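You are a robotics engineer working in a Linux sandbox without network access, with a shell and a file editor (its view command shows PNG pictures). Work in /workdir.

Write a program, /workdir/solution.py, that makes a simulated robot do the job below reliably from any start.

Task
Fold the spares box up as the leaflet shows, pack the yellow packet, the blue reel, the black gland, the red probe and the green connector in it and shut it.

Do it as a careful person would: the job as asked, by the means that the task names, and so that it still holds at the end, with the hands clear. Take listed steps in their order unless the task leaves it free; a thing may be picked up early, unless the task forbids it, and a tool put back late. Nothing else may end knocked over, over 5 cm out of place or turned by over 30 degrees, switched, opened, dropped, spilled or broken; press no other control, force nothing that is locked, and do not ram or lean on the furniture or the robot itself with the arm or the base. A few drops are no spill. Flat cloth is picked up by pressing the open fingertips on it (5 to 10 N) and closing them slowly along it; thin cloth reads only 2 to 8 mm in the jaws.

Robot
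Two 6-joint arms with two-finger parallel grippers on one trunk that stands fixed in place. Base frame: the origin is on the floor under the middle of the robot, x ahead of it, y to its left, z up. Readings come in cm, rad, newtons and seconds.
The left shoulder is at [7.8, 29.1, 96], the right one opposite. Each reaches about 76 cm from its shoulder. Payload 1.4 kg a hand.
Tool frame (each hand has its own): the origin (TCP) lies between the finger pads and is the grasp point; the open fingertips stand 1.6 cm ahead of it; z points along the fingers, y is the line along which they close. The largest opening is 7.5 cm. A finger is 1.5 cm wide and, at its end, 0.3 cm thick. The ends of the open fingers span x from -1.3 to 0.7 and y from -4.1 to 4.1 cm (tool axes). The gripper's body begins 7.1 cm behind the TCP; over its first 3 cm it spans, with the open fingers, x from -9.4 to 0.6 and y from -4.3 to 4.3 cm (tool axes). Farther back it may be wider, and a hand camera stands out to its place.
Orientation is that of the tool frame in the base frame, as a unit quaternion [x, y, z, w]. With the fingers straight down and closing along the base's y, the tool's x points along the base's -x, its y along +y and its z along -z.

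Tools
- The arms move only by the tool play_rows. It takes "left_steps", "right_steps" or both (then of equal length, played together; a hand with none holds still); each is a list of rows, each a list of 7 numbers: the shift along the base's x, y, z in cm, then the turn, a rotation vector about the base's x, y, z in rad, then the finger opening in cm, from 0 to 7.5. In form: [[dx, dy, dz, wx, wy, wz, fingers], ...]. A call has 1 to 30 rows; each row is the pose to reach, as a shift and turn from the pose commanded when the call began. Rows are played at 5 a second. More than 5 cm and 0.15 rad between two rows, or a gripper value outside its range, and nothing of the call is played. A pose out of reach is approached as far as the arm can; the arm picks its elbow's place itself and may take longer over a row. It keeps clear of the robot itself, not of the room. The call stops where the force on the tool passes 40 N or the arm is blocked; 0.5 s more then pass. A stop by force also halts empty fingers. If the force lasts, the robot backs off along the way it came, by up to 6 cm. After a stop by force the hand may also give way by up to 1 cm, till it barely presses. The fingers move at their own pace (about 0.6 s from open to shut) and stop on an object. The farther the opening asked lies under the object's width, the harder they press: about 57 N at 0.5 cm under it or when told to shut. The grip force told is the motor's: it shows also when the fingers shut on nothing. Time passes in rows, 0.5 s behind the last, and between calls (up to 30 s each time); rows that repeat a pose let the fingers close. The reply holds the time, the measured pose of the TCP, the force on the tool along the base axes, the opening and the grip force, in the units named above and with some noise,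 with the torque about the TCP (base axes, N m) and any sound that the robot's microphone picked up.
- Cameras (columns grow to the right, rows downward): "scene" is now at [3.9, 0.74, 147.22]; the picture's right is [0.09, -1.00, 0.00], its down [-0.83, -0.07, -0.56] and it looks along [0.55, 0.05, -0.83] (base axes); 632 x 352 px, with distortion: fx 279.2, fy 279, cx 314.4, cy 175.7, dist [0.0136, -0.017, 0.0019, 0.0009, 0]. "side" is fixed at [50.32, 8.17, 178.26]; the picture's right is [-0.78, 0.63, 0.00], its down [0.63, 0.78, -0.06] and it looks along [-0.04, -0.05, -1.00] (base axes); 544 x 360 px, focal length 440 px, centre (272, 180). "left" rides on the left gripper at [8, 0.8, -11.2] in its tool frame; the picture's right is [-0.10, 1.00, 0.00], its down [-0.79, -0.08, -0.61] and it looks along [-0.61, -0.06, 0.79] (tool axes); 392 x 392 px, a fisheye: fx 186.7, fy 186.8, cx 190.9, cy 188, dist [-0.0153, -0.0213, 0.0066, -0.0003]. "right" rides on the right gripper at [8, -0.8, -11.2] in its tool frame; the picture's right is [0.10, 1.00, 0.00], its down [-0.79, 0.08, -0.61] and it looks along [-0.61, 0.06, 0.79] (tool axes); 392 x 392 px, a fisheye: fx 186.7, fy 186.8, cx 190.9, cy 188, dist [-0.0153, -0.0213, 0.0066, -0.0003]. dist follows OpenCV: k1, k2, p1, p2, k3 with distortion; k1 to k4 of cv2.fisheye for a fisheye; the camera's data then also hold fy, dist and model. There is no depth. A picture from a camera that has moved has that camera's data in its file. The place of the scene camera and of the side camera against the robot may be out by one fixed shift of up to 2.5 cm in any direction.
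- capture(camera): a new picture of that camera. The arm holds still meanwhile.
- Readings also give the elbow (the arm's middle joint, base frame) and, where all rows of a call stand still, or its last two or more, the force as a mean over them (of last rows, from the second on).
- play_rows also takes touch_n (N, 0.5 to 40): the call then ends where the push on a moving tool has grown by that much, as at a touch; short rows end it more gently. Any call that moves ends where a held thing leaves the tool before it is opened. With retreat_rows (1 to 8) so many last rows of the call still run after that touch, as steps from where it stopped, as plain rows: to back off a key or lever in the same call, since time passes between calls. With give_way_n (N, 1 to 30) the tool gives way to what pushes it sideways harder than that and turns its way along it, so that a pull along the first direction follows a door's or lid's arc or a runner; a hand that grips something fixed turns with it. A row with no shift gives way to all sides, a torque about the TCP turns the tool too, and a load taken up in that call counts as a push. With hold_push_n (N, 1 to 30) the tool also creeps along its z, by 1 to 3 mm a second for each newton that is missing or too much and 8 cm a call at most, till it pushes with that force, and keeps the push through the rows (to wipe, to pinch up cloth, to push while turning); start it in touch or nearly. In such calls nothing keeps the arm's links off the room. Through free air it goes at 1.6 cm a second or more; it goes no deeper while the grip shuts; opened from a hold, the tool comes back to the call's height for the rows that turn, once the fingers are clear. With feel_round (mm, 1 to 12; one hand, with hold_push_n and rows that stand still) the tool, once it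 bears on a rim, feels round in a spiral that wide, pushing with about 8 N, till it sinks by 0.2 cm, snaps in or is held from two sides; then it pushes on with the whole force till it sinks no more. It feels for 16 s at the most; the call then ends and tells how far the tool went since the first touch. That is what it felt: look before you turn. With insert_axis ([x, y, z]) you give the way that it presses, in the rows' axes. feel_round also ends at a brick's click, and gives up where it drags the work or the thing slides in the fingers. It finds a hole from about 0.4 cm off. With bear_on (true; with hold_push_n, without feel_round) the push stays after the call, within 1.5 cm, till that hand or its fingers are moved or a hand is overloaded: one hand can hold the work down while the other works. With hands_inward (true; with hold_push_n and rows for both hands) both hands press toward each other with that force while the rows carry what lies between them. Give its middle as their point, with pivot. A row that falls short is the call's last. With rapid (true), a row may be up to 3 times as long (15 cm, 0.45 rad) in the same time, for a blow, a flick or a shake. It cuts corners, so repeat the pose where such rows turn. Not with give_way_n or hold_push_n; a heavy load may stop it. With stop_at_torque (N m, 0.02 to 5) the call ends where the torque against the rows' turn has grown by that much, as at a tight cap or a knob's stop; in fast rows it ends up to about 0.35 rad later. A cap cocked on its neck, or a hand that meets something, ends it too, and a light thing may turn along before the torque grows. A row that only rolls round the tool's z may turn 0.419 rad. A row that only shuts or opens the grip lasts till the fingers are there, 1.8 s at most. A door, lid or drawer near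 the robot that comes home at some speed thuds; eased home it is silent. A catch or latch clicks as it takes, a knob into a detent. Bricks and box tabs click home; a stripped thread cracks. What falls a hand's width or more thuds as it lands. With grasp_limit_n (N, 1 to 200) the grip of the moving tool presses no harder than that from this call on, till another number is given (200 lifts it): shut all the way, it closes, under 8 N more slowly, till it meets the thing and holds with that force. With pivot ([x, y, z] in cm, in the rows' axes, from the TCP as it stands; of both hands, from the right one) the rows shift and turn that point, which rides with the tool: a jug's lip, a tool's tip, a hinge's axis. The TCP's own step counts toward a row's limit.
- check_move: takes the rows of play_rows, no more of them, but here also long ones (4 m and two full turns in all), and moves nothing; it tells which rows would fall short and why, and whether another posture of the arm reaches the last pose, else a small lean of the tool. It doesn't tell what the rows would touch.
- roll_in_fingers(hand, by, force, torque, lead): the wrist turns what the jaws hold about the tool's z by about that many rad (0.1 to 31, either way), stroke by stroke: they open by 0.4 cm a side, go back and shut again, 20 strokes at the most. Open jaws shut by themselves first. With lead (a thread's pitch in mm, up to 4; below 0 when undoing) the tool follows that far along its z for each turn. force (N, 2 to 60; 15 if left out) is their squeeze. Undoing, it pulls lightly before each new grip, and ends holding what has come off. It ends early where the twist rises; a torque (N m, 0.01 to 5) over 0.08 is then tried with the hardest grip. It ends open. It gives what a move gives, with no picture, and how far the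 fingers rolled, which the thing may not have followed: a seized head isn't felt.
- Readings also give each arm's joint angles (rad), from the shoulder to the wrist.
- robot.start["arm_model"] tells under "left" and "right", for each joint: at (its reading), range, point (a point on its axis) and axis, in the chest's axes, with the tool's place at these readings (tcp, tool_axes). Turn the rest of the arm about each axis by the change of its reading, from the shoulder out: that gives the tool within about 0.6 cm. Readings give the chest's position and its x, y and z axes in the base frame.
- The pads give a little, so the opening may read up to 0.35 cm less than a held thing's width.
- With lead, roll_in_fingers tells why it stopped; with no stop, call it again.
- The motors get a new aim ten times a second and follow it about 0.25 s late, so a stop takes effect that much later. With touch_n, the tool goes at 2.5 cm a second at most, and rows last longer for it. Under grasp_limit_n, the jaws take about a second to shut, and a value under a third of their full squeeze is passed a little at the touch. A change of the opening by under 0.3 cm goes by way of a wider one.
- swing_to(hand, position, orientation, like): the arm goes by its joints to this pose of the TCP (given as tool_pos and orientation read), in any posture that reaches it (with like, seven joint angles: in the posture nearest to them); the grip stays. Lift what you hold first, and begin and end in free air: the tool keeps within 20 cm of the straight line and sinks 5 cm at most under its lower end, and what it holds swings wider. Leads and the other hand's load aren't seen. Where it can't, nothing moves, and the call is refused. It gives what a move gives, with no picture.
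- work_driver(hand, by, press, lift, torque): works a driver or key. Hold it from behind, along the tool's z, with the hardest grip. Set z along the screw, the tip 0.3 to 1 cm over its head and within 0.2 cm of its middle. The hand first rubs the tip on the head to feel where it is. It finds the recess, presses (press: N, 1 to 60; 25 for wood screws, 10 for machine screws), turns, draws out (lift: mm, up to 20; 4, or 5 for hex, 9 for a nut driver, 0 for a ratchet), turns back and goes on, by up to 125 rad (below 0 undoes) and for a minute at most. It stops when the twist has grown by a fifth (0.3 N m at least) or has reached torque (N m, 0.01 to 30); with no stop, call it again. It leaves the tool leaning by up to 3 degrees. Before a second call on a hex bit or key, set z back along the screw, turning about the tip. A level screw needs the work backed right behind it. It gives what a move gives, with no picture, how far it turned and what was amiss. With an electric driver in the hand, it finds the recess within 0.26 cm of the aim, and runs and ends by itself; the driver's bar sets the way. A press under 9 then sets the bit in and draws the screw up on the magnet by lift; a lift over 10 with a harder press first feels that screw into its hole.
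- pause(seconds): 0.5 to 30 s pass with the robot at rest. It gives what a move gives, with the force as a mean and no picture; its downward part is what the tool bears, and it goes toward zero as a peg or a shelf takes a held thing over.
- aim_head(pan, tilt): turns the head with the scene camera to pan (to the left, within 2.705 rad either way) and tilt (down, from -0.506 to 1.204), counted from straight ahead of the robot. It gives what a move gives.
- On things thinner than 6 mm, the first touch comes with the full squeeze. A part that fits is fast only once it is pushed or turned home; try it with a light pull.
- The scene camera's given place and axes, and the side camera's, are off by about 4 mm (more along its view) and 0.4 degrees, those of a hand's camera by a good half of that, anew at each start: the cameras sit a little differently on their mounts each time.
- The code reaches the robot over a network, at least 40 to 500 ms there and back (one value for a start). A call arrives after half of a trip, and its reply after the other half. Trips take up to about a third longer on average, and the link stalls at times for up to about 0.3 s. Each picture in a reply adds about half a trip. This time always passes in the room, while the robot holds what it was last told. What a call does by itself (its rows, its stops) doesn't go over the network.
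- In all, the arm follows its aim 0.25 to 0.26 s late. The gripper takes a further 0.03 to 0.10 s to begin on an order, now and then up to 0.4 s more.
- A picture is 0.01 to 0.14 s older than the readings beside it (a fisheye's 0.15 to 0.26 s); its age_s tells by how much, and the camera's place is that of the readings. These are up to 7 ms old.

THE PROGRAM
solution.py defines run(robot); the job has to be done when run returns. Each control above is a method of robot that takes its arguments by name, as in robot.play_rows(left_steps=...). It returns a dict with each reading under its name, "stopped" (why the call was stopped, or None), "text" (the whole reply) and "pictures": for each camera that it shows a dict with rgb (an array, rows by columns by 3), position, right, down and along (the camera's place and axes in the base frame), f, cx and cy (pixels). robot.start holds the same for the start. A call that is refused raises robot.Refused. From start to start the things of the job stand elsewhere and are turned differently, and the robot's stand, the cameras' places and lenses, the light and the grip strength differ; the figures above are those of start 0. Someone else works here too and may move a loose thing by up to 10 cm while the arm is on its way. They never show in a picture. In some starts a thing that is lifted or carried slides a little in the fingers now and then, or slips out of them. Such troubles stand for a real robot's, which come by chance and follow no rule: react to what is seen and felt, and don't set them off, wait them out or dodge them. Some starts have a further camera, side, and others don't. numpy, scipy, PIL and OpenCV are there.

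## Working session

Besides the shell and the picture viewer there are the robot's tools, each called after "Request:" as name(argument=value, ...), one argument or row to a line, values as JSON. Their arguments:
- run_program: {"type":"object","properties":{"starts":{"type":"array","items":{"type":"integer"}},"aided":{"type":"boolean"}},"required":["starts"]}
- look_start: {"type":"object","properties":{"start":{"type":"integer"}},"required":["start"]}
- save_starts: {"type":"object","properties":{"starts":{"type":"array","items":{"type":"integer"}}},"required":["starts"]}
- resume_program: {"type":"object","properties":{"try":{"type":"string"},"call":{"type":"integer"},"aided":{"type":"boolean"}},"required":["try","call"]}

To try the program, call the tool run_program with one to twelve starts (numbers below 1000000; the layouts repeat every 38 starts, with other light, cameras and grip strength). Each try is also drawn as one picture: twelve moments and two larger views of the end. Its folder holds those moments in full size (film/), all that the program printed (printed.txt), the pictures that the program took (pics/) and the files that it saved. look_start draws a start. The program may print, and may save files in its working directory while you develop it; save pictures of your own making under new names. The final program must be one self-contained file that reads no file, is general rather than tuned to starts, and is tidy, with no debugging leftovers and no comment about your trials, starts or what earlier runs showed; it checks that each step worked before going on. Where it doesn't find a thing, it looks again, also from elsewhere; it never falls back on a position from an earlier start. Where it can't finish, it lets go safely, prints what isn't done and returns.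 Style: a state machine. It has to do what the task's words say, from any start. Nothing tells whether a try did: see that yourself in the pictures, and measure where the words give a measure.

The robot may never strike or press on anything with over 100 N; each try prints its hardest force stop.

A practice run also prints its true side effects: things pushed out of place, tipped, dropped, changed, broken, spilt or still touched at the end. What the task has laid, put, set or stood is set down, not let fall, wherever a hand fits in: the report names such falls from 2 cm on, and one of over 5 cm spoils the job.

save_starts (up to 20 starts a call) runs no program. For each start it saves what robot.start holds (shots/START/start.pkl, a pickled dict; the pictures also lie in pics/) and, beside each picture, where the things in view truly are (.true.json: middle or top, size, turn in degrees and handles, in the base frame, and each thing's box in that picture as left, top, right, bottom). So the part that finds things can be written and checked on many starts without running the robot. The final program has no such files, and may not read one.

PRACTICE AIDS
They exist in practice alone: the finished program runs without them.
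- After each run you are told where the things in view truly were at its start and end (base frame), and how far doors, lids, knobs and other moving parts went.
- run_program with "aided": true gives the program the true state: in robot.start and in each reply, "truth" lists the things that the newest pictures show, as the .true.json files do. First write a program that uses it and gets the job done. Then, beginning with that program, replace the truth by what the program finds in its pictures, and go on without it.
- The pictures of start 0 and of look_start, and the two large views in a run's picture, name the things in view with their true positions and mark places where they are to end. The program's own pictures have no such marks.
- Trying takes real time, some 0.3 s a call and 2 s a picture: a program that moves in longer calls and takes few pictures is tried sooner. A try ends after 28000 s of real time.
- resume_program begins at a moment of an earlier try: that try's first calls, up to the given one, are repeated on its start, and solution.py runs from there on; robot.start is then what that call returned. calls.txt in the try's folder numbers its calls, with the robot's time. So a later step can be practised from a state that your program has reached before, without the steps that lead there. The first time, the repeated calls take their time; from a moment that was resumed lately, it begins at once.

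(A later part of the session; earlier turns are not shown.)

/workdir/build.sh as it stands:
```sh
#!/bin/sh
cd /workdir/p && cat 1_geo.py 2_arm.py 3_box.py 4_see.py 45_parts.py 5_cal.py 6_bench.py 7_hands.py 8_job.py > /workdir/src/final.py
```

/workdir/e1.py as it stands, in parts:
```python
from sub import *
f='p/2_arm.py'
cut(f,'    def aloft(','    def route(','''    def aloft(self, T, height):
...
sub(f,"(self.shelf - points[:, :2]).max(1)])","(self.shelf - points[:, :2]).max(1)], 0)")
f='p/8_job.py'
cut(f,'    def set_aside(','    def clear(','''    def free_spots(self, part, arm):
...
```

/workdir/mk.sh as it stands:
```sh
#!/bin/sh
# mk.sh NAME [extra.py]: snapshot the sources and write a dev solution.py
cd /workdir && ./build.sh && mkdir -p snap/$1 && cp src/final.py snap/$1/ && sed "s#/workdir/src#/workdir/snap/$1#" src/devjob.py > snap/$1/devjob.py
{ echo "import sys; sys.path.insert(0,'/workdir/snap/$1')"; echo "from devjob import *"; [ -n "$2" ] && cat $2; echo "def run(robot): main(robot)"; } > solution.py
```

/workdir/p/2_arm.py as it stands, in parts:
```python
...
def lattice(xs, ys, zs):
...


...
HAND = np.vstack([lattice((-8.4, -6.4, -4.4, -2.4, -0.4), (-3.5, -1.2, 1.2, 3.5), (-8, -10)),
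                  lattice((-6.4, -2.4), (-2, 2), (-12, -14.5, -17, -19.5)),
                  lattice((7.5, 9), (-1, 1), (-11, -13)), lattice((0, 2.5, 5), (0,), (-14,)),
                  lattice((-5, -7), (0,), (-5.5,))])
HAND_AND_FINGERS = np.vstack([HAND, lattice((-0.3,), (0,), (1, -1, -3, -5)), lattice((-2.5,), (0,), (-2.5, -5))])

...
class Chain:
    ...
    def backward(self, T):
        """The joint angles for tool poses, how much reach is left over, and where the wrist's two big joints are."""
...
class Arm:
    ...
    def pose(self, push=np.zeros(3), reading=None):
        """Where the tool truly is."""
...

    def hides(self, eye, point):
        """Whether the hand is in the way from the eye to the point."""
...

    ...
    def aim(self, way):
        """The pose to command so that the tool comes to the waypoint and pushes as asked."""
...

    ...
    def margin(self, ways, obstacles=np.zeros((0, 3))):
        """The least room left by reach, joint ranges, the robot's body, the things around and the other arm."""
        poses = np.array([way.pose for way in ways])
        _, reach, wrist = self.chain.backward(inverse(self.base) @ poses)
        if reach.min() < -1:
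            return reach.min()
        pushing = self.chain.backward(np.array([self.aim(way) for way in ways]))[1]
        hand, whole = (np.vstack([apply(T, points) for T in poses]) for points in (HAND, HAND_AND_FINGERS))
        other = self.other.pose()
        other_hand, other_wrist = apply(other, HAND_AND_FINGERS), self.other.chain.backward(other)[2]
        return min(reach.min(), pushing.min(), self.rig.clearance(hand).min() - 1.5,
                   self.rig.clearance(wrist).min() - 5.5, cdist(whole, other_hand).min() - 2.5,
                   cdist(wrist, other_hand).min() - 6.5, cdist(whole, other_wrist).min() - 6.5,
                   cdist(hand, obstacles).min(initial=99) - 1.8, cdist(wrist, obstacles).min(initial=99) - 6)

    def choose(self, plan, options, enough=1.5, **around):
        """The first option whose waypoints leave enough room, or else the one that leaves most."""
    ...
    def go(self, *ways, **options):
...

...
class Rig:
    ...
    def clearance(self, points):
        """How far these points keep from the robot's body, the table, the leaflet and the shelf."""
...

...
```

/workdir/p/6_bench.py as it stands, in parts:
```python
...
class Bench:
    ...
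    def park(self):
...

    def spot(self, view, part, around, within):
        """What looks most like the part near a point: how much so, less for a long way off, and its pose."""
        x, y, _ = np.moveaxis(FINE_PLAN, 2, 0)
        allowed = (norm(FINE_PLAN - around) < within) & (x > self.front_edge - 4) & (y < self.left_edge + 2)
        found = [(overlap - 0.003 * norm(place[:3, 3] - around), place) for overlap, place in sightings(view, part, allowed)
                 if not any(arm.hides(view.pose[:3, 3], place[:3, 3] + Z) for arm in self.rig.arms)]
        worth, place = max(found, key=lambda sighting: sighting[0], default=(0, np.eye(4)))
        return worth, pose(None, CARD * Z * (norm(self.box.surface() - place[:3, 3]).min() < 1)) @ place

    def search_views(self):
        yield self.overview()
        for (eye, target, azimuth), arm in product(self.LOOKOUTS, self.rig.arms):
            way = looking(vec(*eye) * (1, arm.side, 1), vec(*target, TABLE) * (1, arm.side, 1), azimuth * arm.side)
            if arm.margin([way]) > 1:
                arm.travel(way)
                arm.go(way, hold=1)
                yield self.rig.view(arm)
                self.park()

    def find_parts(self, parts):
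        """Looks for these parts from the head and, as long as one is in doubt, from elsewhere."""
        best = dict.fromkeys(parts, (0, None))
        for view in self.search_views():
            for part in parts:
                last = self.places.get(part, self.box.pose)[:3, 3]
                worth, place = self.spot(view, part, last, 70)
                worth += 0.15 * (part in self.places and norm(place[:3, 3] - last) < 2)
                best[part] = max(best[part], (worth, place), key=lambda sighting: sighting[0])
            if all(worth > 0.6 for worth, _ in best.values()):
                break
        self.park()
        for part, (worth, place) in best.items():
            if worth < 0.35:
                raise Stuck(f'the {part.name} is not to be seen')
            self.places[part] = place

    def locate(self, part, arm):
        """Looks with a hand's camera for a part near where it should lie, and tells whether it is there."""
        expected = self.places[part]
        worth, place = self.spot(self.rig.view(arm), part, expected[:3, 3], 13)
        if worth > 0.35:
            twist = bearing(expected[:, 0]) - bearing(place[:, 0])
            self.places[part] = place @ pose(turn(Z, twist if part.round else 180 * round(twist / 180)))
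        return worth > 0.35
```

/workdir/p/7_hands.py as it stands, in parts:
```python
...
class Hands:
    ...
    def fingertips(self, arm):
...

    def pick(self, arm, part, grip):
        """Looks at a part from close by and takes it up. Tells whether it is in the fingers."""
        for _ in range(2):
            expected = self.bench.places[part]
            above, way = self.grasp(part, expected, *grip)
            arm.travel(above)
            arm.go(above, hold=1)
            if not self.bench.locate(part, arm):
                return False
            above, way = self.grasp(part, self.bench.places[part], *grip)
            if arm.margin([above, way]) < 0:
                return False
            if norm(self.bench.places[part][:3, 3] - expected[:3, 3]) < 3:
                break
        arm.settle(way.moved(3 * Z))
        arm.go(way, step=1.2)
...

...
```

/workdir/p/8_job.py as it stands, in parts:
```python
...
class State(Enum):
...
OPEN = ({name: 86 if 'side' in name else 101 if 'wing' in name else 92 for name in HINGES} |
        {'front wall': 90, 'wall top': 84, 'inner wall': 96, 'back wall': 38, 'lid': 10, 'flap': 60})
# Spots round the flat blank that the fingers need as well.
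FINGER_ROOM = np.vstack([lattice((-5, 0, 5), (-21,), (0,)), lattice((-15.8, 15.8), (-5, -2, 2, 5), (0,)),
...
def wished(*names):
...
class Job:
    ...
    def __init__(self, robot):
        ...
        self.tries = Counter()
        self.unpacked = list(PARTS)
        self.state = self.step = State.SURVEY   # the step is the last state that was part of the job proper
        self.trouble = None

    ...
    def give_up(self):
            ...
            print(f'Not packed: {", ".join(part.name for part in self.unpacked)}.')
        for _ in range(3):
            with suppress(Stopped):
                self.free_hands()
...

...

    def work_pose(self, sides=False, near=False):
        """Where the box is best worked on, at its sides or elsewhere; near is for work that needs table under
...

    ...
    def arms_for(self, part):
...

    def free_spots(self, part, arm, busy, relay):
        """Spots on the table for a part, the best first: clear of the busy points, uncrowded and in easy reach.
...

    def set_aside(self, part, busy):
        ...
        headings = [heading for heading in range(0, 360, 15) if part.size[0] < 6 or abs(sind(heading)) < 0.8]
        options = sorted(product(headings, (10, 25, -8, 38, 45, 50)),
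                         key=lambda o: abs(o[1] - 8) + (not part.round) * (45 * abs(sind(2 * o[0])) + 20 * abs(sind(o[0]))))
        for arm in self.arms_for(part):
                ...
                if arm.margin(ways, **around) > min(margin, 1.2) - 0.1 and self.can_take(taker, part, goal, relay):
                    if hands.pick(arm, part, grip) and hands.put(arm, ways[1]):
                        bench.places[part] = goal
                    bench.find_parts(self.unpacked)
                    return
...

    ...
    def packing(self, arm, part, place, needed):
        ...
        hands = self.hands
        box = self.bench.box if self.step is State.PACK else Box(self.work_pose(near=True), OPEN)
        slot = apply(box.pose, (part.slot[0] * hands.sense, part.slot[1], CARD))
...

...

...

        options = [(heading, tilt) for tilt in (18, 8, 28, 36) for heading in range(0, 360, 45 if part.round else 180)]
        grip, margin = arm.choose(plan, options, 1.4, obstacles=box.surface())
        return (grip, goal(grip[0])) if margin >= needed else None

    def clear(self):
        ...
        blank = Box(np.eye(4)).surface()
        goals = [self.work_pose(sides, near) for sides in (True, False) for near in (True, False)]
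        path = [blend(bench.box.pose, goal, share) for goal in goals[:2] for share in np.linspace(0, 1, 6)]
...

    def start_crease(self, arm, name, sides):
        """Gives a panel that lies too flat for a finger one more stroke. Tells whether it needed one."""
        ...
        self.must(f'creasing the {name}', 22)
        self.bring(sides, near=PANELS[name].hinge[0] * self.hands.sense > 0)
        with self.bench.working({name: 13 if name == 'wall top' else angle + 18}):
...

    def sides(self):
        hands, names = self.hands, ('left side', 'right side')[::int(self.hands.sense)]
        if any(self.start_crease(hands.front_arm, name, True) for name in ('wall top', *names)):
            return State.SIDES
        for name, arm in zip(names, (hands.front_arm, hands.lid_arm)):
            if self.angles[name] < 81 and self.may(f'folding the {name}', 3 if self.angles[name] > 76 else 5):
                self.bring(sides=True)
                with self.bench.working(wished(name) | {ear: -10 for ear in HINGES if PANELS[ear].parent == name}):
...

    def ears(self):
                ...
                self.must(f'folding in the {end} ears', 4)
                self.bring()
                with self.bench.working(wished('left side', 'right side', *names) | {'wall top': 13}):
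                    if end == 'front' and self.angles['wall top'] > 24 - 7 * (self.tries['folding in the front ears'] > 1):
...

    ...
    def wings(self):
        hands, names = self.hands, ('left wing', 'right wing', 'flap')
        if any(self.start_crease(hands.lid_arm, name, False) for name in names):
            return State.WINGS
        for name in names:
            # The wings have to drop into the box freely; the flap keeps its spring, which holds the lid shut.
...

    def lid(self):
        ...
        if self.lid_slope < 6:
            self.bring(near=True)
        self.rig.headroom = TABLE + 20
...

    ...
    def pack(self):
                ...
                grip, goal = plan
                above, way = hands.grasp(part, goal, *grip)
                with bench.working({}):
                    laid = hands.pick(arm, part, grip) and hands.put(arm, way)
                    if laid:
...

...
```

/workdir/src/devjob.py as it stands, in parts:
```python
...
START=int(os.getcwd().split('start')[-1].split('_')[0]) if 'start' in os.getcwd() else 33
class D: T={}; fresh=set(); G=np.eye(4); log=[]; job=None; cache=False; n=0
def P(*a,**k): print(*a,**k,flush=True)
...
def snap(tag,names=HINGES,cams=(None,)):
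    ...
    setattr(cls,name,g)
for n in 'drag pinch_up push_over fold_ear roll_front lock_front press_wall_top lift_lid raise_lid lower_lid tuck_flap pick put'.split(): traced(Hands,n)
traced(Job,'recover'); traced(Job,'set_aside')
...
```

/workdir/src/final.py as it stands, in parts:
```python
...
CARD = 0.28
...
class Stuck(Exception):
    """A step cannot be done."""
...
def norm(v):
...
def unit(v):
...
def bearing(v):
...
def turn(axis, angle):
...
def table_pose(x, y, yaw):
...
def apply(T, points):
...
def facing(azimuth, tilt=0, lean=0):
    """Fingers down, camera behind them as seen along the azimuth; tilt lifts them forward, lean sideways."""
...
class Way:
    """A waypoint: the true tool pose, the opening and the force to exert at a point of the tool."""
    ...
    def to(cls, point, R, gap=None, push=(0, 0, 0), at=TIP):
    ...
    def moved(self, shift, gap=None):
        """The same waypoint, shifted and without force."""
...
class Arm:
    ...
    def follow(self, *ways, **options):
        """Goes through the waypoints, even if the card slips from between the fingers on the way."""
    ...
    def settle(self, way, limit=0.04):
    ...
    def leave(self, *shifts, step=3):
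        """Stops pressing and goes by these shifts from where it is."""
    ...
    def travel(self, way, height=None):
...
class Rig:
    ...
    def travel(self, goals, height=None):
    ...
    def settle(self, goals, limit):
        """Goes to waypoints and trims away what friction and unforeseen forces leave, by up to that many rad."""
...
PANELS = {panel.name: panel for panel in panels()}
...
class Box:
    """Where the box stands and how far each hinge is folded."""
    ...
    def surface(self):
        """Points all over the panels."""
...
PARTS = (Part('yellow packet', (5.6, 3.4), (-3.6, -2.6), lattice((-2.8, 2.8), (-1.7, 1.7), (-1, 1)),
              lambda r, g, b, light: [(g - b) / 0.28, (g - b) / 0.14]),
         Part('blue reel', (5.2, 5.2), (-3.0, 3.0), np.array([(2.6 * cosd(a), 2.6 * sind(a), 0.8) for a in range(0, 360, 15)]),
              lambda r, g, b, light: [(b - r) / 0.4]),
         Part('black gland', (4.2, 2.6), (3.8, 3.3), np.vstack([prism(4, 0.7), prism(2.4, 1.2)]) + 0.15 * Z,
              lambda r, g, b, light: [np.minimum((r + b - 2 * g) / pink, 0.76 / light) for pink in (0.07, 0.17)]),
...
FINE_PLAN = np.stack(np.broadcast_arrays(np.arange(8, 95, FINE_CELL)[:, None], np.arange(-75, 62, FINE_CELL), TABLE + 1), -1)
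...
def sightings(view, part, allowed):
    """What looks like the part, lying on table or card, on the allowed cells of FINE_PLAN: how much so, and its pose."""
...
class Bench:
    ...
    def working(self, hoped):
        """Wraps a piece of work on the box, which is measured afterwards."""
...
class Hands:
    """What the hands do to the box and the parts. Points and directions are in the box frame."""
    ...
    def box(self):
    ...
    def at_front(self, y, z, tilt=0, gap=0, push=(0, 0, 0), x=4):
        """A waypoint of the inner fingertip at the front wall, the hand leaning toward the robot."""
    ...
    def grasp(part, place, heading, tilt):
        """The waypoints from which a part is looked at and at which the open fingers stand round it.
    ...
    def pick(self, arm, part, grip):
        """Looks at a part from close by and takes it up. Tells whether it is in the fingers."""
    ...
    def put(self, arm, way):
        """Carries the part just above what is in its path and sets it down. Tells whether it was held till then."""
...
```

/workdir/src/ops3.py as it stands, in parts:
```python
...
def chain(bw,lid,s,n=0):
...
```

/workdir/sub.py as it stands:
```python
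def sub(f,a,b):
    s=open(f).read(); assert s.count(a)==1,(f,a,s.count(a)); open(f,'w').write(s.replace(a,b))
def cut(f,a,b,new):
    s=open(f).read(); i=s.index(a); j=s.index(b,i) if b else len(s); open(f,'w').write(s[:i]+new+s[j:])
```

```bash
cd /workdir && python3 - <<'E'
from sub import *
f='p/6_bench.py'
cut(f,"    def spot(self, view, part, around, within):","    def search_views",'''    def spot(self, view, part, around, within):
        """What looks most like the part near a point: how much so, and its pose. What lies a long way off or where
        another part is counts less."""
        x, y, _ = np.moveaxis(FINE_PLAN, 2, 0)
        allowed = (norm(FINE_PLAN - around) < within) & (x > self.front_edge - 4) & (y < self.left_edge + 2)
        others = [place[:3, 3] for other, place in self.places.items() if other is not part]
        best = 0, np.eye(4)
        for overlap, place in sightings(view, part, allowed):
            point = place[:3, 3]
            worth = overlap - 0.003 * norm(point - around) - 0.25 * any(norm(point - other) < 2.8 for other in others)
            if worth > best[0] and not any(arm.hides(view.pose[:3, 3], point + Z) for arm in self.rig.arms):
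                best = worth, pose(None, CARD * Z * (norm(self.box.surface() - point).min() < 1)) @ place
        return best

''')
cut(f,"    def find_parts(self, parts):","    def locate",'''    def find_parts(self, parts):
        """Looks for these parts from the head and, as long as one is in doubt, from elsewhere."""
        before, best = dict(self.places), dict.fromkeys(parts, 0)
        for view in self.search_views():
            # The dark sides of other parts can pass for the black one, so that comes last.
            for part in sorted(parts, key=lambda part: 'black' in part.name):
                last = before.get(part, self.box.pose)
                worth, place = self.spot(view, part, last[:3, 3], 70)
                if part in before and norm(place[:3, 3] - last[:3, 3]) < 1.5 and worth < 0.7:
                    worth, place = worth + 0.2, last
                if worth > max(best[part], 0.35):
                    best[part], self.places[part] = worth, place
            if min(best.values(), default=1) > 0.62:
                break
        self.park()
        for part in parts:
            if not best[part]:
                raise Stuck(f'the {part.name} is not to be seen')

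''')
f='p/2_arm.py'
sub(f,"HAND_AND_FINGERS = np.vstack([HAND,","BULK = np.vstack([HAND, lattice((-9, -1), (-5.5, 5.5), (-9, -11))])     # what the robot keeps off its own body\nHAND_AND_FINGERS = np.vstack([HAND,")
sub(f,'''        pushing = self.chain.backward(np.array([self.aim(way) for way in ways]))[1]
''','''        aims = np.array([self.aim(way) for way in ways])
        pushing, (x, _, z) = self.chain.backward(aims)[1], np.vstack([apply(T, BULK) for T in aims]).T
''')
sub(f,'''        return min(reach.min(), pushing.min(), self.rig.clearance(hand).min() - 1.5,
''','''        return min(reach.min(), pushing.min(), np.maximum(x - 17.3, z - 90).min(), self.rig.clearance(hand).min() - 1.5,
''')
f='p/8_job.py'
sub(f,"options = sorted(product(headings, (10, 25, -8, 38, 45, 50)),\n","options = sorted(self.untried(part, product(headings, (10, 25, -8, -22, 38, -32, 45, 50))),\n")
sub(f,'''                    if hands.pick(arm, part, grip) and hands.put(arm, ways[1]):
                        bench.places[part] = goal
''','''                    self.grips[part].append(grip)
                    if hands.pick(arm, part, grip) and hands.put(arm, ways[1]):
                        bench.places[part], self.grips[part] = goal, []
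''')
sub(f,'''    def free_spots(''','''    def untried(self, part, grips):
        return [grip for grip in grips if grip not in self.grips[part]]

    def free_spots(''')
sub(f,"grip, margin = arm.choose(plan, options, 1.4, obstacles=box.surface())","grip, margin = arm.choose(plan, self.untried(part, options), 1.4, obstacles=box.surface())")
sub(f,'''                above, way = hands.grasp(part, goal, *grip)
''','''                above, way = hands.grasp(part, goal, *grip)
                self.grips[part].append(grip)
''')
sub(f,'''        self.unpacked = list(PARTS)
''','''        self.unpacked = list(PARTS)
        self.grips = {part: [] for part in PARTS}   # the grips tried on each part where it lies now
''')
sub(f,"                        bench.places[part] = goal\n                        arm.go(replace","                        bench.places[part], self.grips[part] = goal, []\n                        arm.go(replace")
E
./build.sh; cat fake.py; grep -n "def set_aside" -A24 p/8_job.py | head -30
```

```text
"offline dry run: kinematic robot, scripted box"
import sys,runpy,os; sys.path.insert(0,'/workdir/src')
import tools, devjob
from devjob import *
class Fake:
    class Refused(Exception): pass
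    def __init__(s,n):
        s.start=tools.start(n); s.st={k:v for k,v in s.start.items() if k!='pictures'}; s.T=T=tools.truth(n)
        for k in TN.values(): T[k]=dict(name=k,now=0,pivot=[0,0,0],centre=[0,0,0])
        s.st['truth']=list(T.values()); s.start['truth']=s.st['truth']
    def reply(s,**k): s.st['clock']+=.4; return dict(s.st,stopped=None,text='',**k)
    def play_rows(s,**kw):
        for h in ('left','right'):
            rows=kw.get(h+'_steps')
            if rows:
                a=np.array([[0]*7]+rows); assert len(rows)<=30 and np.linalg.norm(np.diff(a[:,:3],axis=0),axis=1).max()<5.01
                r=rows[-1]; s.st[h+'_tool_pos']=list(np.array(s.st[h+'_tool_pos'])+r[:3]); s.st[h+'_finger_gap']=max(r[6],.85)
                s.st[h+'_orientation']=list((Rotation.from_rotvec(r[3:6])*Rotation.from_quat(s.st[h+'_orientation'])).as_quat()); n=len(rows)
        s.st['clock']+=n/5+.5; return s.reply()
    def capture(s,camera): return s.reply(pictures={camera:s.start['pictures'].get(camera)})
    def pause(s,seconds): s.st['clock']+=seconds; return s.reply()
    def swing_to(s,hand,position,orientation,like=None): s.st[hand+'_tool_pos']=position; s.st[hand+'_orientation']=orientation; return s.reply()
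    def aim_head(s,**k): return s.reply()
def setang(**k):
    for h,v in k.items(): f.T[TN[h]]['now']=v
def after(name,fn):
    o=getattr(Hands,name)
    def g(s,*a): r=o(s,*a); fn(s,*a); return r
    setattr(Hands,name,g)
devjob.log=lambda *a,**k:None; Rig.move=devjob._move
after('drag',lambda s,G:f.T['spares box'].update(centre=[*G[:2,3],72.1],yaw=bearing(G[:,0])))
after('pinch_up',lambda s,a,n,t,k:setang(**{n:t+25}))
after('push_over',lambda s,a,n,*r:setang(**{n:53 if n=='flap' else 88}))
after('fold_ear',lambda s,a,n:setang(**{n:92}))
after('lock_front',lambda s:setattr(s.rig,'clicks',2) or setang(**{'front wall':90,'wall top':90,'inner wall':90}))
after('lift_lid',lambda s:setang(**{'back wall':18,'lid':5})); after('raise_lid',lambda s:setang(**{'back wall':35,'lid':8})); after('tuck_flap',lambda s,*a:setang(**{'back wall':90,'lid':90}))
after('pick',lambda s,a,p,r:setattr(f,'held',(p,r)))
def placed(s,a,w):
    t=f.T[f.held[0].name]; t.update(centre=list(w.point),yaw=bearing(w.pose[:,1])-90-f.held[1][0]-90*(t['size'][0]<t['size'][1])); P('    at',w.point[:2])
after('put',placed)
def cal(s,ov):
    middle=apply(s.box.pose,(0,6,0)); shift=np.clip(middle - (44, -2, TABLE), (-2, -12, 0), (4, 4, 0))
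    P('table',s.front_edge,s.left_edge,s.leaflet,'stations',[sum(any(arm.margin([looking(vec(x,y*arm.side,z)+k*shift,middle,az*arm.side)])>.7 for k in (1,0)) for x,y,z,az in s.STATIONS) for arm in s.rig.arms],
      [sum(arm.margin([looking(vec(*e)*(1,arm.side,1),vec(*t,TABLE)*(1,arm.side,1),az*arm.side)])>1 for e,t,az in s.LOOKOUTS) for arm in s.rig.arms]); return True
Bench.calibrate=cal
def fb(s):
    v=View(f.start['pictures']['scene'],None); s.box=fit_box([v],Box(truebox()))[0]; d=truebox()[:3,3]-s.box.pose[:3,3]; v.pose=pose(None,d)@v.pose; s.box=Box(truebox()); _mt(s,v)
    Q=np.array([f.T[p.name]['centre'] for p in PARTS]); s.left_edge=max(s.left_edge,31,Q[:,1].max()+3); s.rig.shelf=vec(s.front_edge+24,s.left_edge+1)
    y=s.rig.horizon[0]; far=np.where(abs(y)<22,s.leaflet,85)
    for q in Q:
        if q[0]>s.leaflet-3: far[abs(y-q[1])<10]=99
    s.rig.horizon=y,far; x,y=PLAN[...,0],PLAN[...,1]
    s.room=np.min([x-s.front_edge,s.left_edge-y,y-(s.left_edge-97),np.maximum(s.leaflet-x,abs(y)-22)],0); s.overview(); return v
_mt=Bench.map_table; Bench.map_table=lambda s,v:None; Bench.find_blank=fb; Rig.view=lambda s,a=None:None
def fp(s,parts):
    s.overview()
    for p in parts: s.places[p]=trueplace(p)
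Bench.find_parts=fp; Bench.locate=lambda s,p,a:True
_go=Rig.move
def mv(s,paths,*a,**k):
    for arm,p in paths.items():
        p=[w for w in p if w.pose is not None]
        if p:
            t=arm.trim; arm.trim=np.zeros(6); m=arm.margin(p); arm.trim=t
            if m<.3: P('      margin',arm.name,'%.1f'%m,*[f.name for f in traceback.extract_stack()[-7:-1] if f.name not in ('g','go','run','working','__exit__')])
    return _go(s,paths,*a,**k)
Rig.move=mv
def look(s): s.watch(); s.box=Box(truebox(),trueangles())
Bench.look=look
for n in map(int,sys.argv[1:]):
    P('=== start',n); f=Fake(n); D.T={x['name']:x for x in f.start['truth']}; t=time.process_time(); D.job=Job(f); D.job.run(); P('END',D.job.step.name,'%.0f s cpu %.0f'%(f.st['clock'],time.process_time()-t))
164:    def set_aside(self, part, busy):
165-        """Moves a part to a free spot from which it can be packed, or else to where the other hand can take it on."""
166-        bench, hands, place = self.bench, self.hands, self.bench.places[part]
167-        around, grips = {'obstacles': bench.box.surface()}, {}
168-        headings = [heading for heading in range(0, 360, 15) if part.size[0] < 6 or abs(sind(heading)) < 0.8]
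169-        options = sorted(self.untried(part, product(headings, (10, 25, -8, -22, 38, -32, 45, 50))),
170-                         key=lambda o: abs(o[1] - 8) + (not part.round) * (45 * abs(sind(2 * o[0])) + 20 * abs(sind(o[0]))))
171-        for arm in self.arms_for(part):
172-            grips[arm] = arm.choose(partial(hands.grasp, part, place), options, 1, **around)
173-        for relay, (arm, (grip, margin)) in product((False, True), grips.items()):
174-            spots, taker = self.free_spots(part, arm, busy, relay), arm.other if relay else arm
175-            for spot, skew in product(spots[:len(spots) * (margin > 0.1)], (0, 35, -35, 70, -70, 100, -100)):
176-                goal = table_pose(*spot[:2], bearing(spot - arm.chain.shoulder) - grip[0] + skew)
177-                goal[2, 3] += CARD * (norm(around['obstacles'] - spot).min() < 2)
178-                ways = hands.grasp(part, goal, *grip)
179-                if arm.margin(ways, **around) > min(margin, 1.2) - 0.1 and self.can_take(taker, part, goal, relay):
180-                    self.grips[part].append(grip)
181-                    if hands.pick(arm, part, grip) and hands.put(arm, ways[1]):
182-                        bench.places[part], self.grips[part] = goal, []
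183-                    bench.find_parts(self.unpacked)
184-                    return
185-        raise Stuck(f'the {part.name} is out of reach')
186-
187-    def can_take(self, arm, part, place, only_take):
188-        if only_take:
```

```bash
cd /workdir && ls shots/12/pics 2>/dev/null || ls shots/12; (time python3 fake.py 13 34 7 18 19 22 > /tmp/f1 2>&1) 2>&1 | grep real; grep -v 'rise leave\|pinch_up\|fold_ear\|drag' /tmp/f1 | grep '===\|margin\|set_aside\|^pick\|  at\|END\|Stopped\|Error\|<.* -\|<.* 0\.[0-8]>' | cut -c1-100 | awk '{printf "%s%s", (/===/?"\n":" | "), $0}' | tr -s ' '
```

```text
000_left.json
000_left.png
000_left.true.json
000_right.json
000_right.png
000_right.true.json
000_scene.json
000_scene.png
000_scene.true.json
000_side.json
000_side.png
000_side.true.json
real	2m31.573s

=== start 13 | set_aside yellow packet | pick left yellow packet (165, -22) | at [34.9 34. ] | set_aside blue reel | pick left blue reel (45, 10) | at [45.5 31. ] | set_aside black gland | pick left black gland (0, 10) | at [54.5 28. ] | set_aside green connector | pick right green connector (180, 10) | at [ 38. -38.] | <left (-1, -20, 4) 2.3> | <left (0, 18, -90) 2.3> | <right (-10, 18, -90) 1.6> | <right (-6.5, 33, 18, -25) 2.0> | <right (1, -20, -1.5) 1.3> | <right (0, 18, -90) 3.7> | <right (0, 18, -90) 2.6> | pick left yellow packet (180, 18) | at [43.7 2.6] | pick left blue reel (0, 18) | at [43. -3.1] | pick left black gland (0, 18) | at [36.3 -3.3] | pick right red probe (180, 8) | at [36.3 3.1] | pick right green connector (180, 18) | at [36.3 -0. ] | END SHUT 1040 s cpu 22
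=== start 34 | set_aside black gland | pick left black gland (180, -32) | at [37.9 40.1] | set_aside red probe | pick right red probe (180, 25) | at [ 54.6 -30.5] | <left (-1, -20, 4) 1.8> | <left (0, 18, -90) 2.8> | <right (-10, 18, -90) 1.1> | <right (-6.5, 33, 18, -25) 2.0> | <right (1, -20, -1.5) 1.3> | <right (0, 18, -90) 3.7> | <right (0, 18, -90) 2.6> | pick left yellow packet (0, 18) | at [43.7 2.6] | pick left blue reel (0, 18) | at [43. -3.1] | pick left black gland (180, 18) | at [36.3 -3.3] | pick right red probe (180, 18) | at [36.4 3.1] | pick right green connector (0, 18) | at [36.3 -0. ] | END SHUT 989 s cpu 22
=== start 7 | set_aside yellow packet | pick left yellow packet (75, 45) | at [53.1 26.8] | set_aside blue reel | pick left blue reel (45, 10) | at [26. 26.5] | set_aside black gland | pick left black gland (180, 10) | at [54.5 19. ] | set_aside red probe | pick right red probe (180, -8) | at [ 29. -47.] | set_aside green connector | pick right green connector (0, -8) | at [ 39.5 -48.5] | <left (-1, -20, 4) 2.3> | <left (0, 18, -90) 2.3> | <right (-10, 18, -90) 1.6> | <right (-6.5, 33, 18, -25) 2.0> | <right (1, -20, -1.5) 1.3> | <right (0, 18, -90) 3.7> | <right (0, 18, -90) 2.6> | pick left yellow packet (0, 8) | at [43.6 2.6] | pick left blue reel (270, 18) | at [43. -3.1] | pick left black gland (180, 18) | at [36.3 -3.3] | pick right red probe (180, 8) | at [36.3 3.1] | pick right green connector (0, 18) | at [36.3 -0. ] | END SHUT 1071 s cpu 26
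=== start 18 | set_aside yellow packet | pick left yellow packet (90, -22) | at [31.9 31. ] | set_aside blue reel | pick left blue reel (15, 10) | at [44. 31.] | <left (-1, -20, 4) 2.3> | <left (0, 18, -90) 2.3> | <right (-10, 18, -90) 1.6> | <right (-6.5, 33, 18, -25) 2.0> | <right (1, -20, -1.5) 1.3> | <right (0, 18, -90) 3.7> | <right (0, 18, -90) 2.6> | pick left yellow packet (180, 18) | at [43.7 2.6] | pick left blue reel (0, 8) | at [43. -3.] | pick left black gland (180, 18) | at [36.3 -3.3] | pick right red probe (0, 8) | at [36.3 3.1] | pick right green connector (180, 28) | at [36.3 -0. ] | END SHUT 992 s cpu 24
=== start 19 | set_aside yellow packet | pick left yellow packet (90, 38) | at [53. 40.2] | set_aside black gland | pick left black gland (90, 10) | at [35. 32.5] | set_aside red probe | pick right red probe (0, 10) | at [ 33.5 -39.5] | set_aside green connector | pick right green connector (180, 10) | at [ 45.5 -36.5] | <left (-1, 10, 0) -1.4> | <left (0, 18, -90) 3.0> | <right (10, 28, -150) -1.0> | margin right -1.0 sides push_over travel travel | margin right -1.0 sides push_over settle settle | margin right -1.0 sides push_over | margin right -4.0 sides push_over | margin right -0.3 look watch watch travel | <right (30, 12, 0, 0) -0.3> | <left (30, 12, 0, 0) -0.3> | margin left -0.0 front roll_front follow | margin left -0.1 front roll_front follow | <right (-7.5, 28, 18, -25) 2.2> | margin left -0.5 front lock_front follow | margin left 0.2 front lock_front follow | margin left -0.8 front lock_front follow | <right (1, -10, -1.5) -0.3> | <right (0, 18, -90) 3.7> | <right (-10, 18, -90) 1.0> | pick left yellow packet (0, 18) | at [40.7 2.6] | pick left blue reel (0, 18) | at [40. -3.1] | pick left black gland (0, 18) | at [33.3 -3.3] | pick right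 red probe (0, 18) | at [33.4 3.1] | pick right green connector (180, 18) | at [33.3 -0. ] | END SHUT 1036 s cpu 29
=== start 22 | set_aside yellow packet | pick left yellow packet (270, 25) | at [54.6 32.5] | set_aside black gland | pick left black gland (0, -8) | at [33.5 35.5] | set_aside red probe | pick right red probe (0, -8) | at [ 32. -41.] | set_aside green connector | pick right green connector (0, 10) | at [ 51.5 -32. ] | <left (-1, -10, 4) -0.1> | <left (0, 18, -90) 3.0> | <right (-10, 28, -90) -0.3> | margin right -0.3 sides push_over settle settle | margin right -0.3 sides push_over | <right (-7.5, 33, 10, -10) 2.3> | margin left -0.2 front lock_front follow | <right (1, -10, -1.5) 1.0> | <right (0, 18, -90) 3.7> | <right (0, 18, -90) 1.1> | pick left yellow packet (0, 18) | at [42.2 2.6] | pick left blue reel (0, 18) | at [41.5 -3.1] | pick left black gland (0, 18) | at [34.8 -3.3] | pick right red probe (0, 8) | at [34.8 3.1] | pick right green connector (0, 18) | at [34.8 -0. ] | END SHUT 1031 s cpu 26
```

```bash
cd /workdir && python3 - <<'E'
from sub import *
f='p/8_job.py'
cut(f,"    def work_pose(self","        for _ in range(3):\n            change",'''    def work_pose(self, stand):
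        bench, sense = self.bench, self.hands.sense
        x, y, yaw, behind, before = STANDS[stand]
        return table_pose(max(min(x, bench.leaflet - behind), bench.front_edge + before),
                          min(y * sense, bench.left_edge - 29 + 9 * sense), 90 + (90 + yaw) * sense)

    def bring(self, stand):
        goal = self.work_pose(stand)
''')
sub(f,"# Spots round the flat blank",'''# Where the box is best worked on: x, y, its turn, and how far its middle keeps from the leaflet and the table's edge.
STANDS = {'far side': (38.5, 5, 8, 19.5, 6), 'near edge': (38.5, 5, 8, 15.5, 10), 'near side': (38.5, 5, 8, 15.5, 6),
          'square': (40, 0, 0, 16.5, 6), 'front': (40, 0, 0, 14.5, 6), 'lid': (40, 0, 0, 15, 10)}
# Spots round the flat blank''')
sub(f,"Box(self.work_pose(near=True), OPEN)","Box(self.work_pose('lid'), OPEN)")
sub(f,"goals = [self.work_pose(sides, near) for sides in (True, False) for near in (True, False)]","goals = [self.work_pose(stand) for stand in STANDS]")
sub(f,"def start_crease(self, arm, name, sides):","def start_crease(self, arm, name, stand):")
sub(f,"self.bring(sides, near=PANELS[name].hinge[0] * self.hands.sense > 0)","self.bring(stand)")
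sub(f,"""        if any(self.start_crease(hands.front_arm, name, True) for name in ('wall top', *names)):
            return State.SIDES
        for name, arm in zip(names, (hands.front_arm, hands.lid_arm)):
""","""        if any(self.start_crease(hands.front_arm, *task) for task in zip(('wall top', *names), ('far side', 'far side', 'near edge'))):
            return State.SIDES
        for name, arm, stand in zip(names, (hands.front_arm, hands.lid_arm), ('far side', 'near side')):
""")
sub(f,"self.bring(sides=True)","self.bring(stand)")
sub(f,"""                self.bring()
                with self.bench.working(wished('left side'""","""                self.bring('square')
                with self.bench.working(wished('left side'""")
sub(f,"""        self.bring()
        self.rig.clicks = 0""","""        self.bring('front')
        self.rig.clicks = 0""")
sub(f,"""hands, names = self.hands, ('left wing', 'right wing', 'flap')
        if any(self.start_crease(hands.lid_arm, name, False) for name in names):
            return State.WINGS
        for name in names:""","""hands, names = self.hands, (*('left wing', 'right wing')[::int(self.hands.sense)], 'flap')
        if any(self.start_crease(hands.lid_arm, *task) for task in zip(names, ('square', 'lid', 'square'))):
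            return State.WINGS
        for name in names:""")
sub(f,"""                self.bring()
                with self.bench.working(wished(name)):""","""                self.bring('square')
                with self.bench.working(wished(name)):""")
sub(f,"self.bring(near=True)","self.bring('lid')")
f='p/7_hands.py'
sub(f,"    def pick(self, arm, part, grip):",'''    def draw_closer(self, arm, part):
        """Slides a part that lies too far off for any grip toward the arm, under the fingertips."""
        place = self.bench.places[part]
        away = unit((place[:3, 3] - arm.chain.shoulder) * (1, 1, 0))

        def plan(tilt, roll):
            start = Way.to(apply(place, 1.7 * Z), facing(bearing(away), tilt) @ turn(Z, roll), 0, -4 * Z)
            return [start.moved(4 * Z), start, replace(start.moved(-9 * away), push=-4 * Z - 2 * away)]

        above, start, end = arm.plan(plan, product((45, 52, 58, 64), (0, 90, -90)), 0.7)
        arm.travel(above)
        arm.settle(start.moved(1.5 * Z), 0.06)
        arm.go(start, end, step=0.7, hold=2)
        arm.leave(0.8 * Z, 5 * Z)

    def pick(self, arm, part, grip):''')
f='p/8_job.py'
sub(f,"""        raise Stuck(f'the {part.name} is out of reach')
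""","""        arm = self.arms_for(part)[0]
        if not 62 < norm((place[:3, 3] - arm.chain.shoulder)[:2]) < 78:
            raise Stuck(f'the {part.name} is out of reach')
        hands.draw_closer(arm, part)
        bench.find_parts(self.unpacked)
""")
E
sed -i "s/tuck_flap pick put'/tuck_flap pick put draw_closer'/" src/devjob.py; sed -i "s/^after('put',placed)/after('put',placed); after('draw_closer',lambda s,a,p:f.T[p.name]['centre'].__setitem__(0,f.T[p.name]['centre'][0]-8))/" fake.py
./build.sh; grep -n "bring(\|work_pose(" p/8_job.py | wc -l; cat > fk.sh <<'E'
#!/bin/sh
python3 fake.py "$@" 2>&1 | grep -v 'rise leave\|^pinch_up\|^fold_ear' | grep '===\|margin\|drag\|draw_\|END\|Stopped\|Error\|<.* -[0-9.]*>\|<.* 0\.[0-8]>' | cut -c1-100 | awk '{printf "%s%s", (/===/?"\n":" | "), $0}' | tr -s ' '
E
chmod +x fk.sh; (./fk.sh 19 22 12 > /tmp/a &) ; ./fk.sh 0 36 20; sleep 8; cat /tmp/a
```

```text
11

=== start 0 | margin right 0.3 put <genexpr> carry | drag | drag | margin right -0.2 <genexpr> start_crease pinch_up | END SHUT 988 s cpu 29
=== start 36 | drag | drag | margin right -0.3 front lock_front follow | margin right -0.3 front lock_front follow | margin right -0.3 front lock_front follow | margin right -0.3 front lock_front follow | margin right -0.3 front lock_front follow | margin right -0.1 front lock_front follow | margin left -0.0 <genexpr> start_crease pinch_up | margin left -1.7 put <genexpr> carry travel travel | END SHUT 1016 s cpu 28
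=== start 20 | drag | drag | margin right -0.2 <genexpr> start_crease pinch_up | END SHUT 1030 s cpu 29
```

View /workdir/shots/12/pics/000_scene.png

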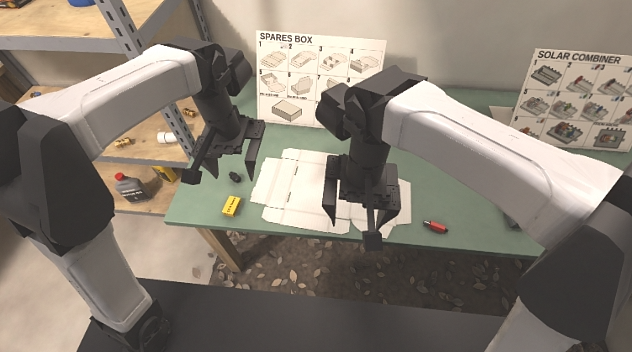

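```bash
cd /workdir && sleep 20; cat /tmp/a
```

```text
=== start 19 | drag | drag | drag | drag | drag | <right (30, 12, 0, 0) 0.7> | <left (30, 12, 0, 0) 0.7> | drag | drag | margin right -0.1 <genexpr> start_crease pinch_up | <right (1, -10, -1.5) 0.6> | margin right 0.2 <genexpr> start_crease pinch_up | END SHUT 1166 s cpu 41
=== start 22 | drag | drag | drag | drag | drag | margin right 0.1 <genexpr> start_crease pinch_up | END SHUT 1111 s cpu 32
=== start 12 | draw_closer left blue reel | <left (52, 0) 0.1> | margin left 0.1 set_aside draw_closer travel travel | margin left 0.1 set_aside draw_closer settle settle | margin left 0.1 set_aside draw_closer | margin left -0.3 draw_closer leave follow | drag | <left (-1, 20, 4) 0.4> | margin left 0.2 <genexpr> start_crease pinch_up | margin left 0.2 <genexpr> start_crease pinch_up | margin left 0.2 <genexpr> start_crease pinch_up | margin left -0.3 <genexpr> start_crease pinch_up | margin left -0.3 look watch watch travel | drag | <left (-1, -20, -4) 0.1> | margin left -1.3 <genexpr> start_crease pinch_up | drag | drag | drag | <right (-1, 20, -1.5) -0.2> | margin right -0.8 <genexpr> start_crease pinch_up | drag | drag | END SHUT 1227 s cpu 32
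```

```bash
cd /workdir && cat > x2.py <<'E'
D.cache=True
F=('front wall','wall top','inner wall','left side','right side','left front ear','right front ear')
def note(s,tag):
    if tag.split()[0] in ('rolled','down','squeezed','pressed','eased','let'):
        snap(tag+' '+str(s.fingertips(s.lid_arm if tag=='pressed' else s.front_arm)),F,cams=(None,s.lid_arm))
Hands.note=note
if START in (3,9,5,15):
    _lock=Hands.lock_front
    def lock(s):
        Hands.lock_front=_lock; P('SKIPPED lock')
        for x, z in ((4, 2), (4, 2), (4.3, 2.6), (7, 9)): s.front_arm.follow(s.at_front(-3.5, z, 0, 6.5, x=x), step=2)
    Hands.lock_front=lock
E
./mk.sh d x2.py
```

```text
(no output)
```

Request:
run_program(
  starts=[12,19,22,36,34,13,3,9,15,18,7,5],
  aided=true,
)

```text
start 12: the program ran to its end; ended at 994 s after 459 calls; force stops 4, the hardest at 41 N; side effects: none; picture: runs/063_start12/film.png
truly, at the start (base frame, cm): spares box middle [50.8, 4.6, 72.1], turned 175.0 degrees; yellow packet middle [41.2, 27.7, 73.0], turned -8.0 degrees; spares box inside top [50.8, 4.5, 72.3], turned 175.0 degrees; blue reel middle [75.3, 37.2, 72.9], turned 34.0 degrees; black gland middle [51.4, 29.6, 73.1], turned -36.0 degrees; red probe middle [40.6, -31.0, 73.0], turned -19.0 degrees; green connector middle [70.0, -31.4, 73.0], turned 90.0 degrees; spares box right front ear middle [40.0, 15.3, 72.1], turned to -0.0 degrees (shut 90.0, open 0.0); spares box right side middle [39.2, 5.6, 72.1], turned to 0.0 degrees (shut 90.0, open 0.0); spares box right back ear middle [38.4, -4.0, 72.1], turned to 0.0 degrees (shut 90.0, open 0.0); spares box inner wall middle [52.2, 20.0, 72.1], turned to -0.0 degrees (shut 90.0, open 0.0); spares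 box wall top middle [51.9, 17.2, 72.1], turned to -0.0 degrees (shut 90.0, open 0.0); spares box front wall middle [51.7, 14.3, 72.1], turned to -0.0 degrees (shut 90.0, open 0.0); spares box right lid wing middle [38.6, -13.6, 72.1], turned to 0.0 degrees (shut 90.0, open 0.0); spares box back wall middle [50.0, -5.1, 72.1], turned to -0.0 degrees (shut 90.0, open 0.0); spares box lid middle [49.2, -14.2, 72.1], turned to -0.0 degrees (shut 90.0, open 0.0)
truly, at the end (base frame, cm): spares box middle [44.0, -1.7, 72.1], turned 177.0 degrees; yellow packet middle [41.0, 33.3, 73.0], turned 6.0 degrees; spares box inside top [44.0, -1.9, 72.3], turned 177.0 degrees; blue reel middle [67.0, 36.1, 72.9], turned 30.0 degrees; black gland middle [51.4, 29.6, 73.1], turned -36.0 degrees; red probe middle [41.8, -40.1, 73.0], turned -105.0 degrees; green connector middle [52.9, -37.4, 73.0], turned 77.0 degrees; surge arrester socket middle [47.0, -53.5, 74.3], turned -83.0 degrees; spares box lid flap middle [42.5, -29.3, 72.2], turned to 0.6 degrees (shut 90.0, open 0.0); black plug-in fuse middle [45.0, -61.0, 73.1], turned -86.0 degrees; spares box right lid wing middle [32.3, -20.3, 72.2], turned to 0.1 degrees (shut 90.0, open 0.0); red plug-in fuse middle [45.0, -67.0, 73.1], turned -98.0 degrees; spares box lid middle [43.0, -20.6, 72.1], turned to 0.0 degrees (shut 90.0, open 0.0)
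truly, parts that move: spares box right front ear turns from 90 (shut) to 0 (open) degrees: -0 at the start, -28.1 to 171 on the way, 88.9 at the end; spares box right side turns from 90 (shut) to 0 (open) degrees: 0 at the start, 0 to 148.5 on the way, 88.2 at the end; spares box right back ear turns from 90 (shut) to 0 (open) degrees: 0 at the start, -28.6 to 172 on the way, 95.1 at the end; spares box inner wall turns from 90 (shut) to 0 (open) degrees: -0 at the start, -0 to 112.2 on the way, 63.7 at the end; spares box wall top turns from 90 (shut) to 0 (open) degrees: -0 at the start, -0.2 to 70.6 on the way, 41.9 at the end; spares box front wall turns from 90 (shut) to 0 (open) degrees: -0 at the start, -0.2 to 91.4 on the way, 52.7 at the end; spares box right lid wing turns from 90 (shut) to 0 (open) degrees: 0 at the start, 0 to 0.1 on the way, 0.1 at the end; spares box back wall turns from 90 (shut) to 0 (open) degrees: -0 at the start, -0.1 to 2.2 on the way, 0 at the end

start 19: the program ran to its end; ended at 1774 s after 812 calls; force stops 0; side effects: none; picture: runs/063_start19/film.png
truly, at the start (base frame, cm): spares box middle [39.4, 7.4, 72.1], turned 160.0 degrees; yellow packet middle [59.0, 41.0, 73.0], turned -28.0 degrees; spares box inside top [39.3, 7.2, 72.3], turned 160.0 degrees; blue reel middle [44.1, 36.4, 72.9], turned 95.0 degrees; black gland middle [24.1, 25.8, 73.1], turned -100.0 degrees; red probe middle [30.5, -32.2, 73.0], turned 1.0 degrees; green connector middle [40.0, -28.9, 73.0], turned 127.0 degrees; spares box lid middle [33.0, -10.4, 72.1], turned to -0.0 degrees (shut 90.0, open 0.0); spares box back wall middle [36.1, -1.8, 72.1], turned to -0.0 degrees (shut 90.0, open 0.0); spares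 box lid flap middle [30.0, -18.7, 72.1], turned to 0.0 degrees (shut 90.0, open 0.0); spares box right lid wing middle [22.9, -7.1, 72.1], turned to 0.0 degrees (shut 90.0, open 0.0); spares box left lid wing middle [42.8, -14.3, 72.1], turned to 0.0 degrees (shut 90.0, open 0.0); spares box right back ear middle [25.1, 2.2, 72.1], turned to 0.0 degrees (shut 90.0, open 0.0); spares box left back ear middle [47.1, -5.7, 72.1], turned to 0.0 degrees (shut 90.0, open 0.0); spares box right front ear middle [31.7, 20.5, 72.1], turned to -0.0 degrees (shut 90.0, open 0.0); spares box right side middle [28.4, 11.3, 72.1], turned to 0.0 degrees (shut 90.0, open 0.0)
truly, at the end (base frame, cm): spares box middle [40.2, 2.1, 72.1], turned 179.0 degrees; yellow packet middle [43.8, 4.6, 73.3], turned -1.0 degrees; spares box inside top [40.2, 1.9, 72.3], turned 179.0 degrees; blue reel middle [43.2, -1.3, 73.2], turned 3.0 degrees; red probe middle [36.8, 5.2, 73.3], turned -90.0 degrees; green connector middle [36.5, 2.0, 73.3], turned 179.0 degrees; spares box wall top middle [40.4, 8.9, 77.3], turned to 82.3 degrees (shut 90.0, open 0.0); spares box front wall middle [40.4, 9.2, 74.7], turned to 89.5 degrees (shut 90.0, open 0.0); spares box inner wall middle [40.4, 8.5, 74.8], turned to 96.8 degrees (shut 90.0, open 0.0); spares box lid flap middle [40.4, 8.1, 75.1], turned to 87.5 degrees (shut 90.0, open 0.0); spares box left front ear middle [46.6, 8.8, 74.7], turned to 89.6 degrees (shut 90.0, open 0.0); spares box lid middle [40.2, 1.4, 77.2], turned to 92.2 degrees (shut 90.0, open 0.0); spares box right lid wing middle [32.0, 1.8, 75.4], turned to 102.5 degrees (shut 90.0, open 0.0); spares box right side middle [31.1, 2.2, 74.7], turned to 89.8 degrees (shut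 90.0, open 0.0); spares box right back ear middle [33.8, -4.5, 74.7], turned to 92.5 degrees (shut 90.0, open 0.0); spares box back wall middle [40.1, -5.2, 74.7], turned to 87.8 degrees (shut 90.0, open 0.0)
truly, parts that move: spares box lid turns from 90 (shut) to 0 (open) degrees: -0 at the start, -0.3 to 92.2 on the way, 92.2 at the end; spares box back wall turns from 90 (shut) to 0 (open) degrees: -0 at the start, -0.3 to 90.6 on the way, 87.8 at the end; spares box lid flap turns from 90 (shut) to 0 (open) degrees: 0 at the start, 0 to 123.6 on the way, 87.5 at the end; spares box right lid wing turns from 90 (shut) to 0 (open) degrees: 0 at the start, 0 to 172 on the way, 102.5 at the end; spares box left lid wing turns from 90 (shut) to 0 (open) degrees: 0 at the start, 0 to 172 on the way, 102.8 at the end; spares box right back ear turns from 90 (shut) to 0 (open) degrees: 0 at the start, -28.4 to 172 on the way, 92.5 at the end; spares box left back ear turns from 90 (shut) to 0 (open) degrees: 0 at the start, -20.8 to 172 on the way, 92.7 at the end; spares box right front ear turns from 90 (shut) to 0 (open) degrees: -0 at the start, -28 to 172 on the way, 89.6 at the end

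start 22: the program ran to its end; ended at 1583 s after 785 calls; force stops 0; side effects: none; picture: runs/063_start22/film.png
truly, at the start (base frame, cm): spares box middle [42.6, 1.8, 72.1], turned 163.0 degrees; yellow packet middle [57.8, 24.8, 73.0], turned 91.0 degrees; spares box inside top [42.5, 1.7, 72.3], turned 163.0 degrees; blue reel middle [45.5, 29.6, 72.9], turned -40.0 degrees; black gland middle [25.5, 32.2, 73.1], turned -110.0 degrees; red probe middle [27.3, -39.2, 73.0], turned -79.0 degrees; green connector middle [51.0, -30.4, 73.0], turned -57.0 degrees; spares box right lid wing middle [26.8, -13.5, 72.1], turned to 0.0 degrees (shut 90.0, open 0.0); spares box right front ear middle [34.2, 14.5, 72.1], turned to -0.0 degrees (shut 90.0, open 0.0); spares box lid middle [37.1, -16.3, 72.1], turned to -0.0 degrees (shut 90.0, open 0.0); spares box right back ear middle [28.6, -4.1, 72.1], turned to 0.0 degrees (shut 90.0, open 0.0); spares box back wall middle [39.7, -7.5, 72.1], turned to -0.0 degrees (shut 90.0, open 0.0); spares box lid flap middle [34.6, -24.7, 72.1], turned to 0.0 degrees (shut 90.0, open 0.0); spares box inner wall middle [47.0, 16.6, 72.1], turned to -0.0 degrees (shut 90.0, open 0.0); spares box wall top middle [46.2, 13.9, 72.1], turned to -0.0 degrees (shut 90.0, open 0.0); spares box front wall middle [45.4, 11.1, 72.1], turned to -0.0 degrees (shut 90.0, open 0.0)
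truly, at the end (base frame, cm): spares box middle [39.3, 1.5, 72.1], turned 179.0 degrees; yellow packet middle [43.4, 4.2, 73.3], turned -1.0 degrees; blue reel middle [42.5, -2.0, 73.2], turned -132.0 degrees; black gland middle [35.7, -1.6, 73.4], turned 90.0 degrees; red probe middle [36.2, 4.9, 73.3], turned -91.0 degrees; green connector middle [35.7, 1.9, 73.3], turned -1.0 degrees; spares box wall top middle [39.5, 8.4, 77.2], turned to 90.6 degrees (shut 90.0, open 0.0); spares box right front ear middle [33.2, 8.5, 74.7], turned to 89.6 degrees (shut 90.0, open 0.0); spares box front wall middle [39.5, 8.7, 74.7], turned to 89.4 degrees (shut 90.0, open 0.0); spares box lid flap middle [39.5, 7.5, 75.1], turned to 87.4 degrees (shut 90.0, open 0.0); spares box inner wall middle [39.5, 8.0, 74.7], turned to 88.6 degrees (shut 90.0, open 0.0); spares box left front ear middle [45.7, 8.2, 74.7], turned to 89.6 degrees (shut 90.0, open 0.0); spares box lid middle [39.3, 0.8, 77.3], turned to 92.3 degrees (shut 90.0, open 0.0); spares box right lid wing middle [31.1, 1.3, 75.4], turned to 102.4 degrees (shut 90.0, open 0.0); spares box right side middle [30.2, 1.7, 74.7], turned to 89.7 degrees (shut 90.0, open 0.0); spares box back wall middle [39.2, -5.8, 74.7], turned to 87.7 degrees (shut 90.0, open 0.0)
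truly, parts that move: spares box right lid wing turns from 90 (shut) to 0 (open) degrees: 0 at the start, 0 to 172 on the way, 102.4 at the end; spares box right front ear turns from 90 (shut) to 0 (open) degrees: -0 at the start, -32 to 172 on the way, 89.6 at the end; spares box lid turns from 90 (shut) to 0 (open) degrees: -0 at the start, -0.3 to 92.3 on the way, 92.3 at the end; spares box right back ear turns from 90 (shut) to 0 (open) degrees: 0 at the start, -32.5 to 168.4 on the way, 90.9 at the end; spares box back wall turns from 90 (shut) to 0 (open) degrees: -0 at the start, -0.5 to 90.6 on the way, 87.7 at the end; spares box lid flap turns from 90 (shut) to 0 (open) degrees: 0 at the start, 0 to 126.8 on the way, 87.4 at the end; spares box inner wall turns from 90 (shut) to 0 (open) degrees: -0 at the start, -0.8 to 112.8 on the way, 88.6 at the end; spares box wall top turns from 90 (shut) to 0 (open) degrees: -0 at the start, -0.2 to 97.5 on the way, 90.6 at the end

start 36: the program ran to its end; ended at 1561 s after 699 calls; force stops 0; side effects: none; picture: runs/063_start36/film.png
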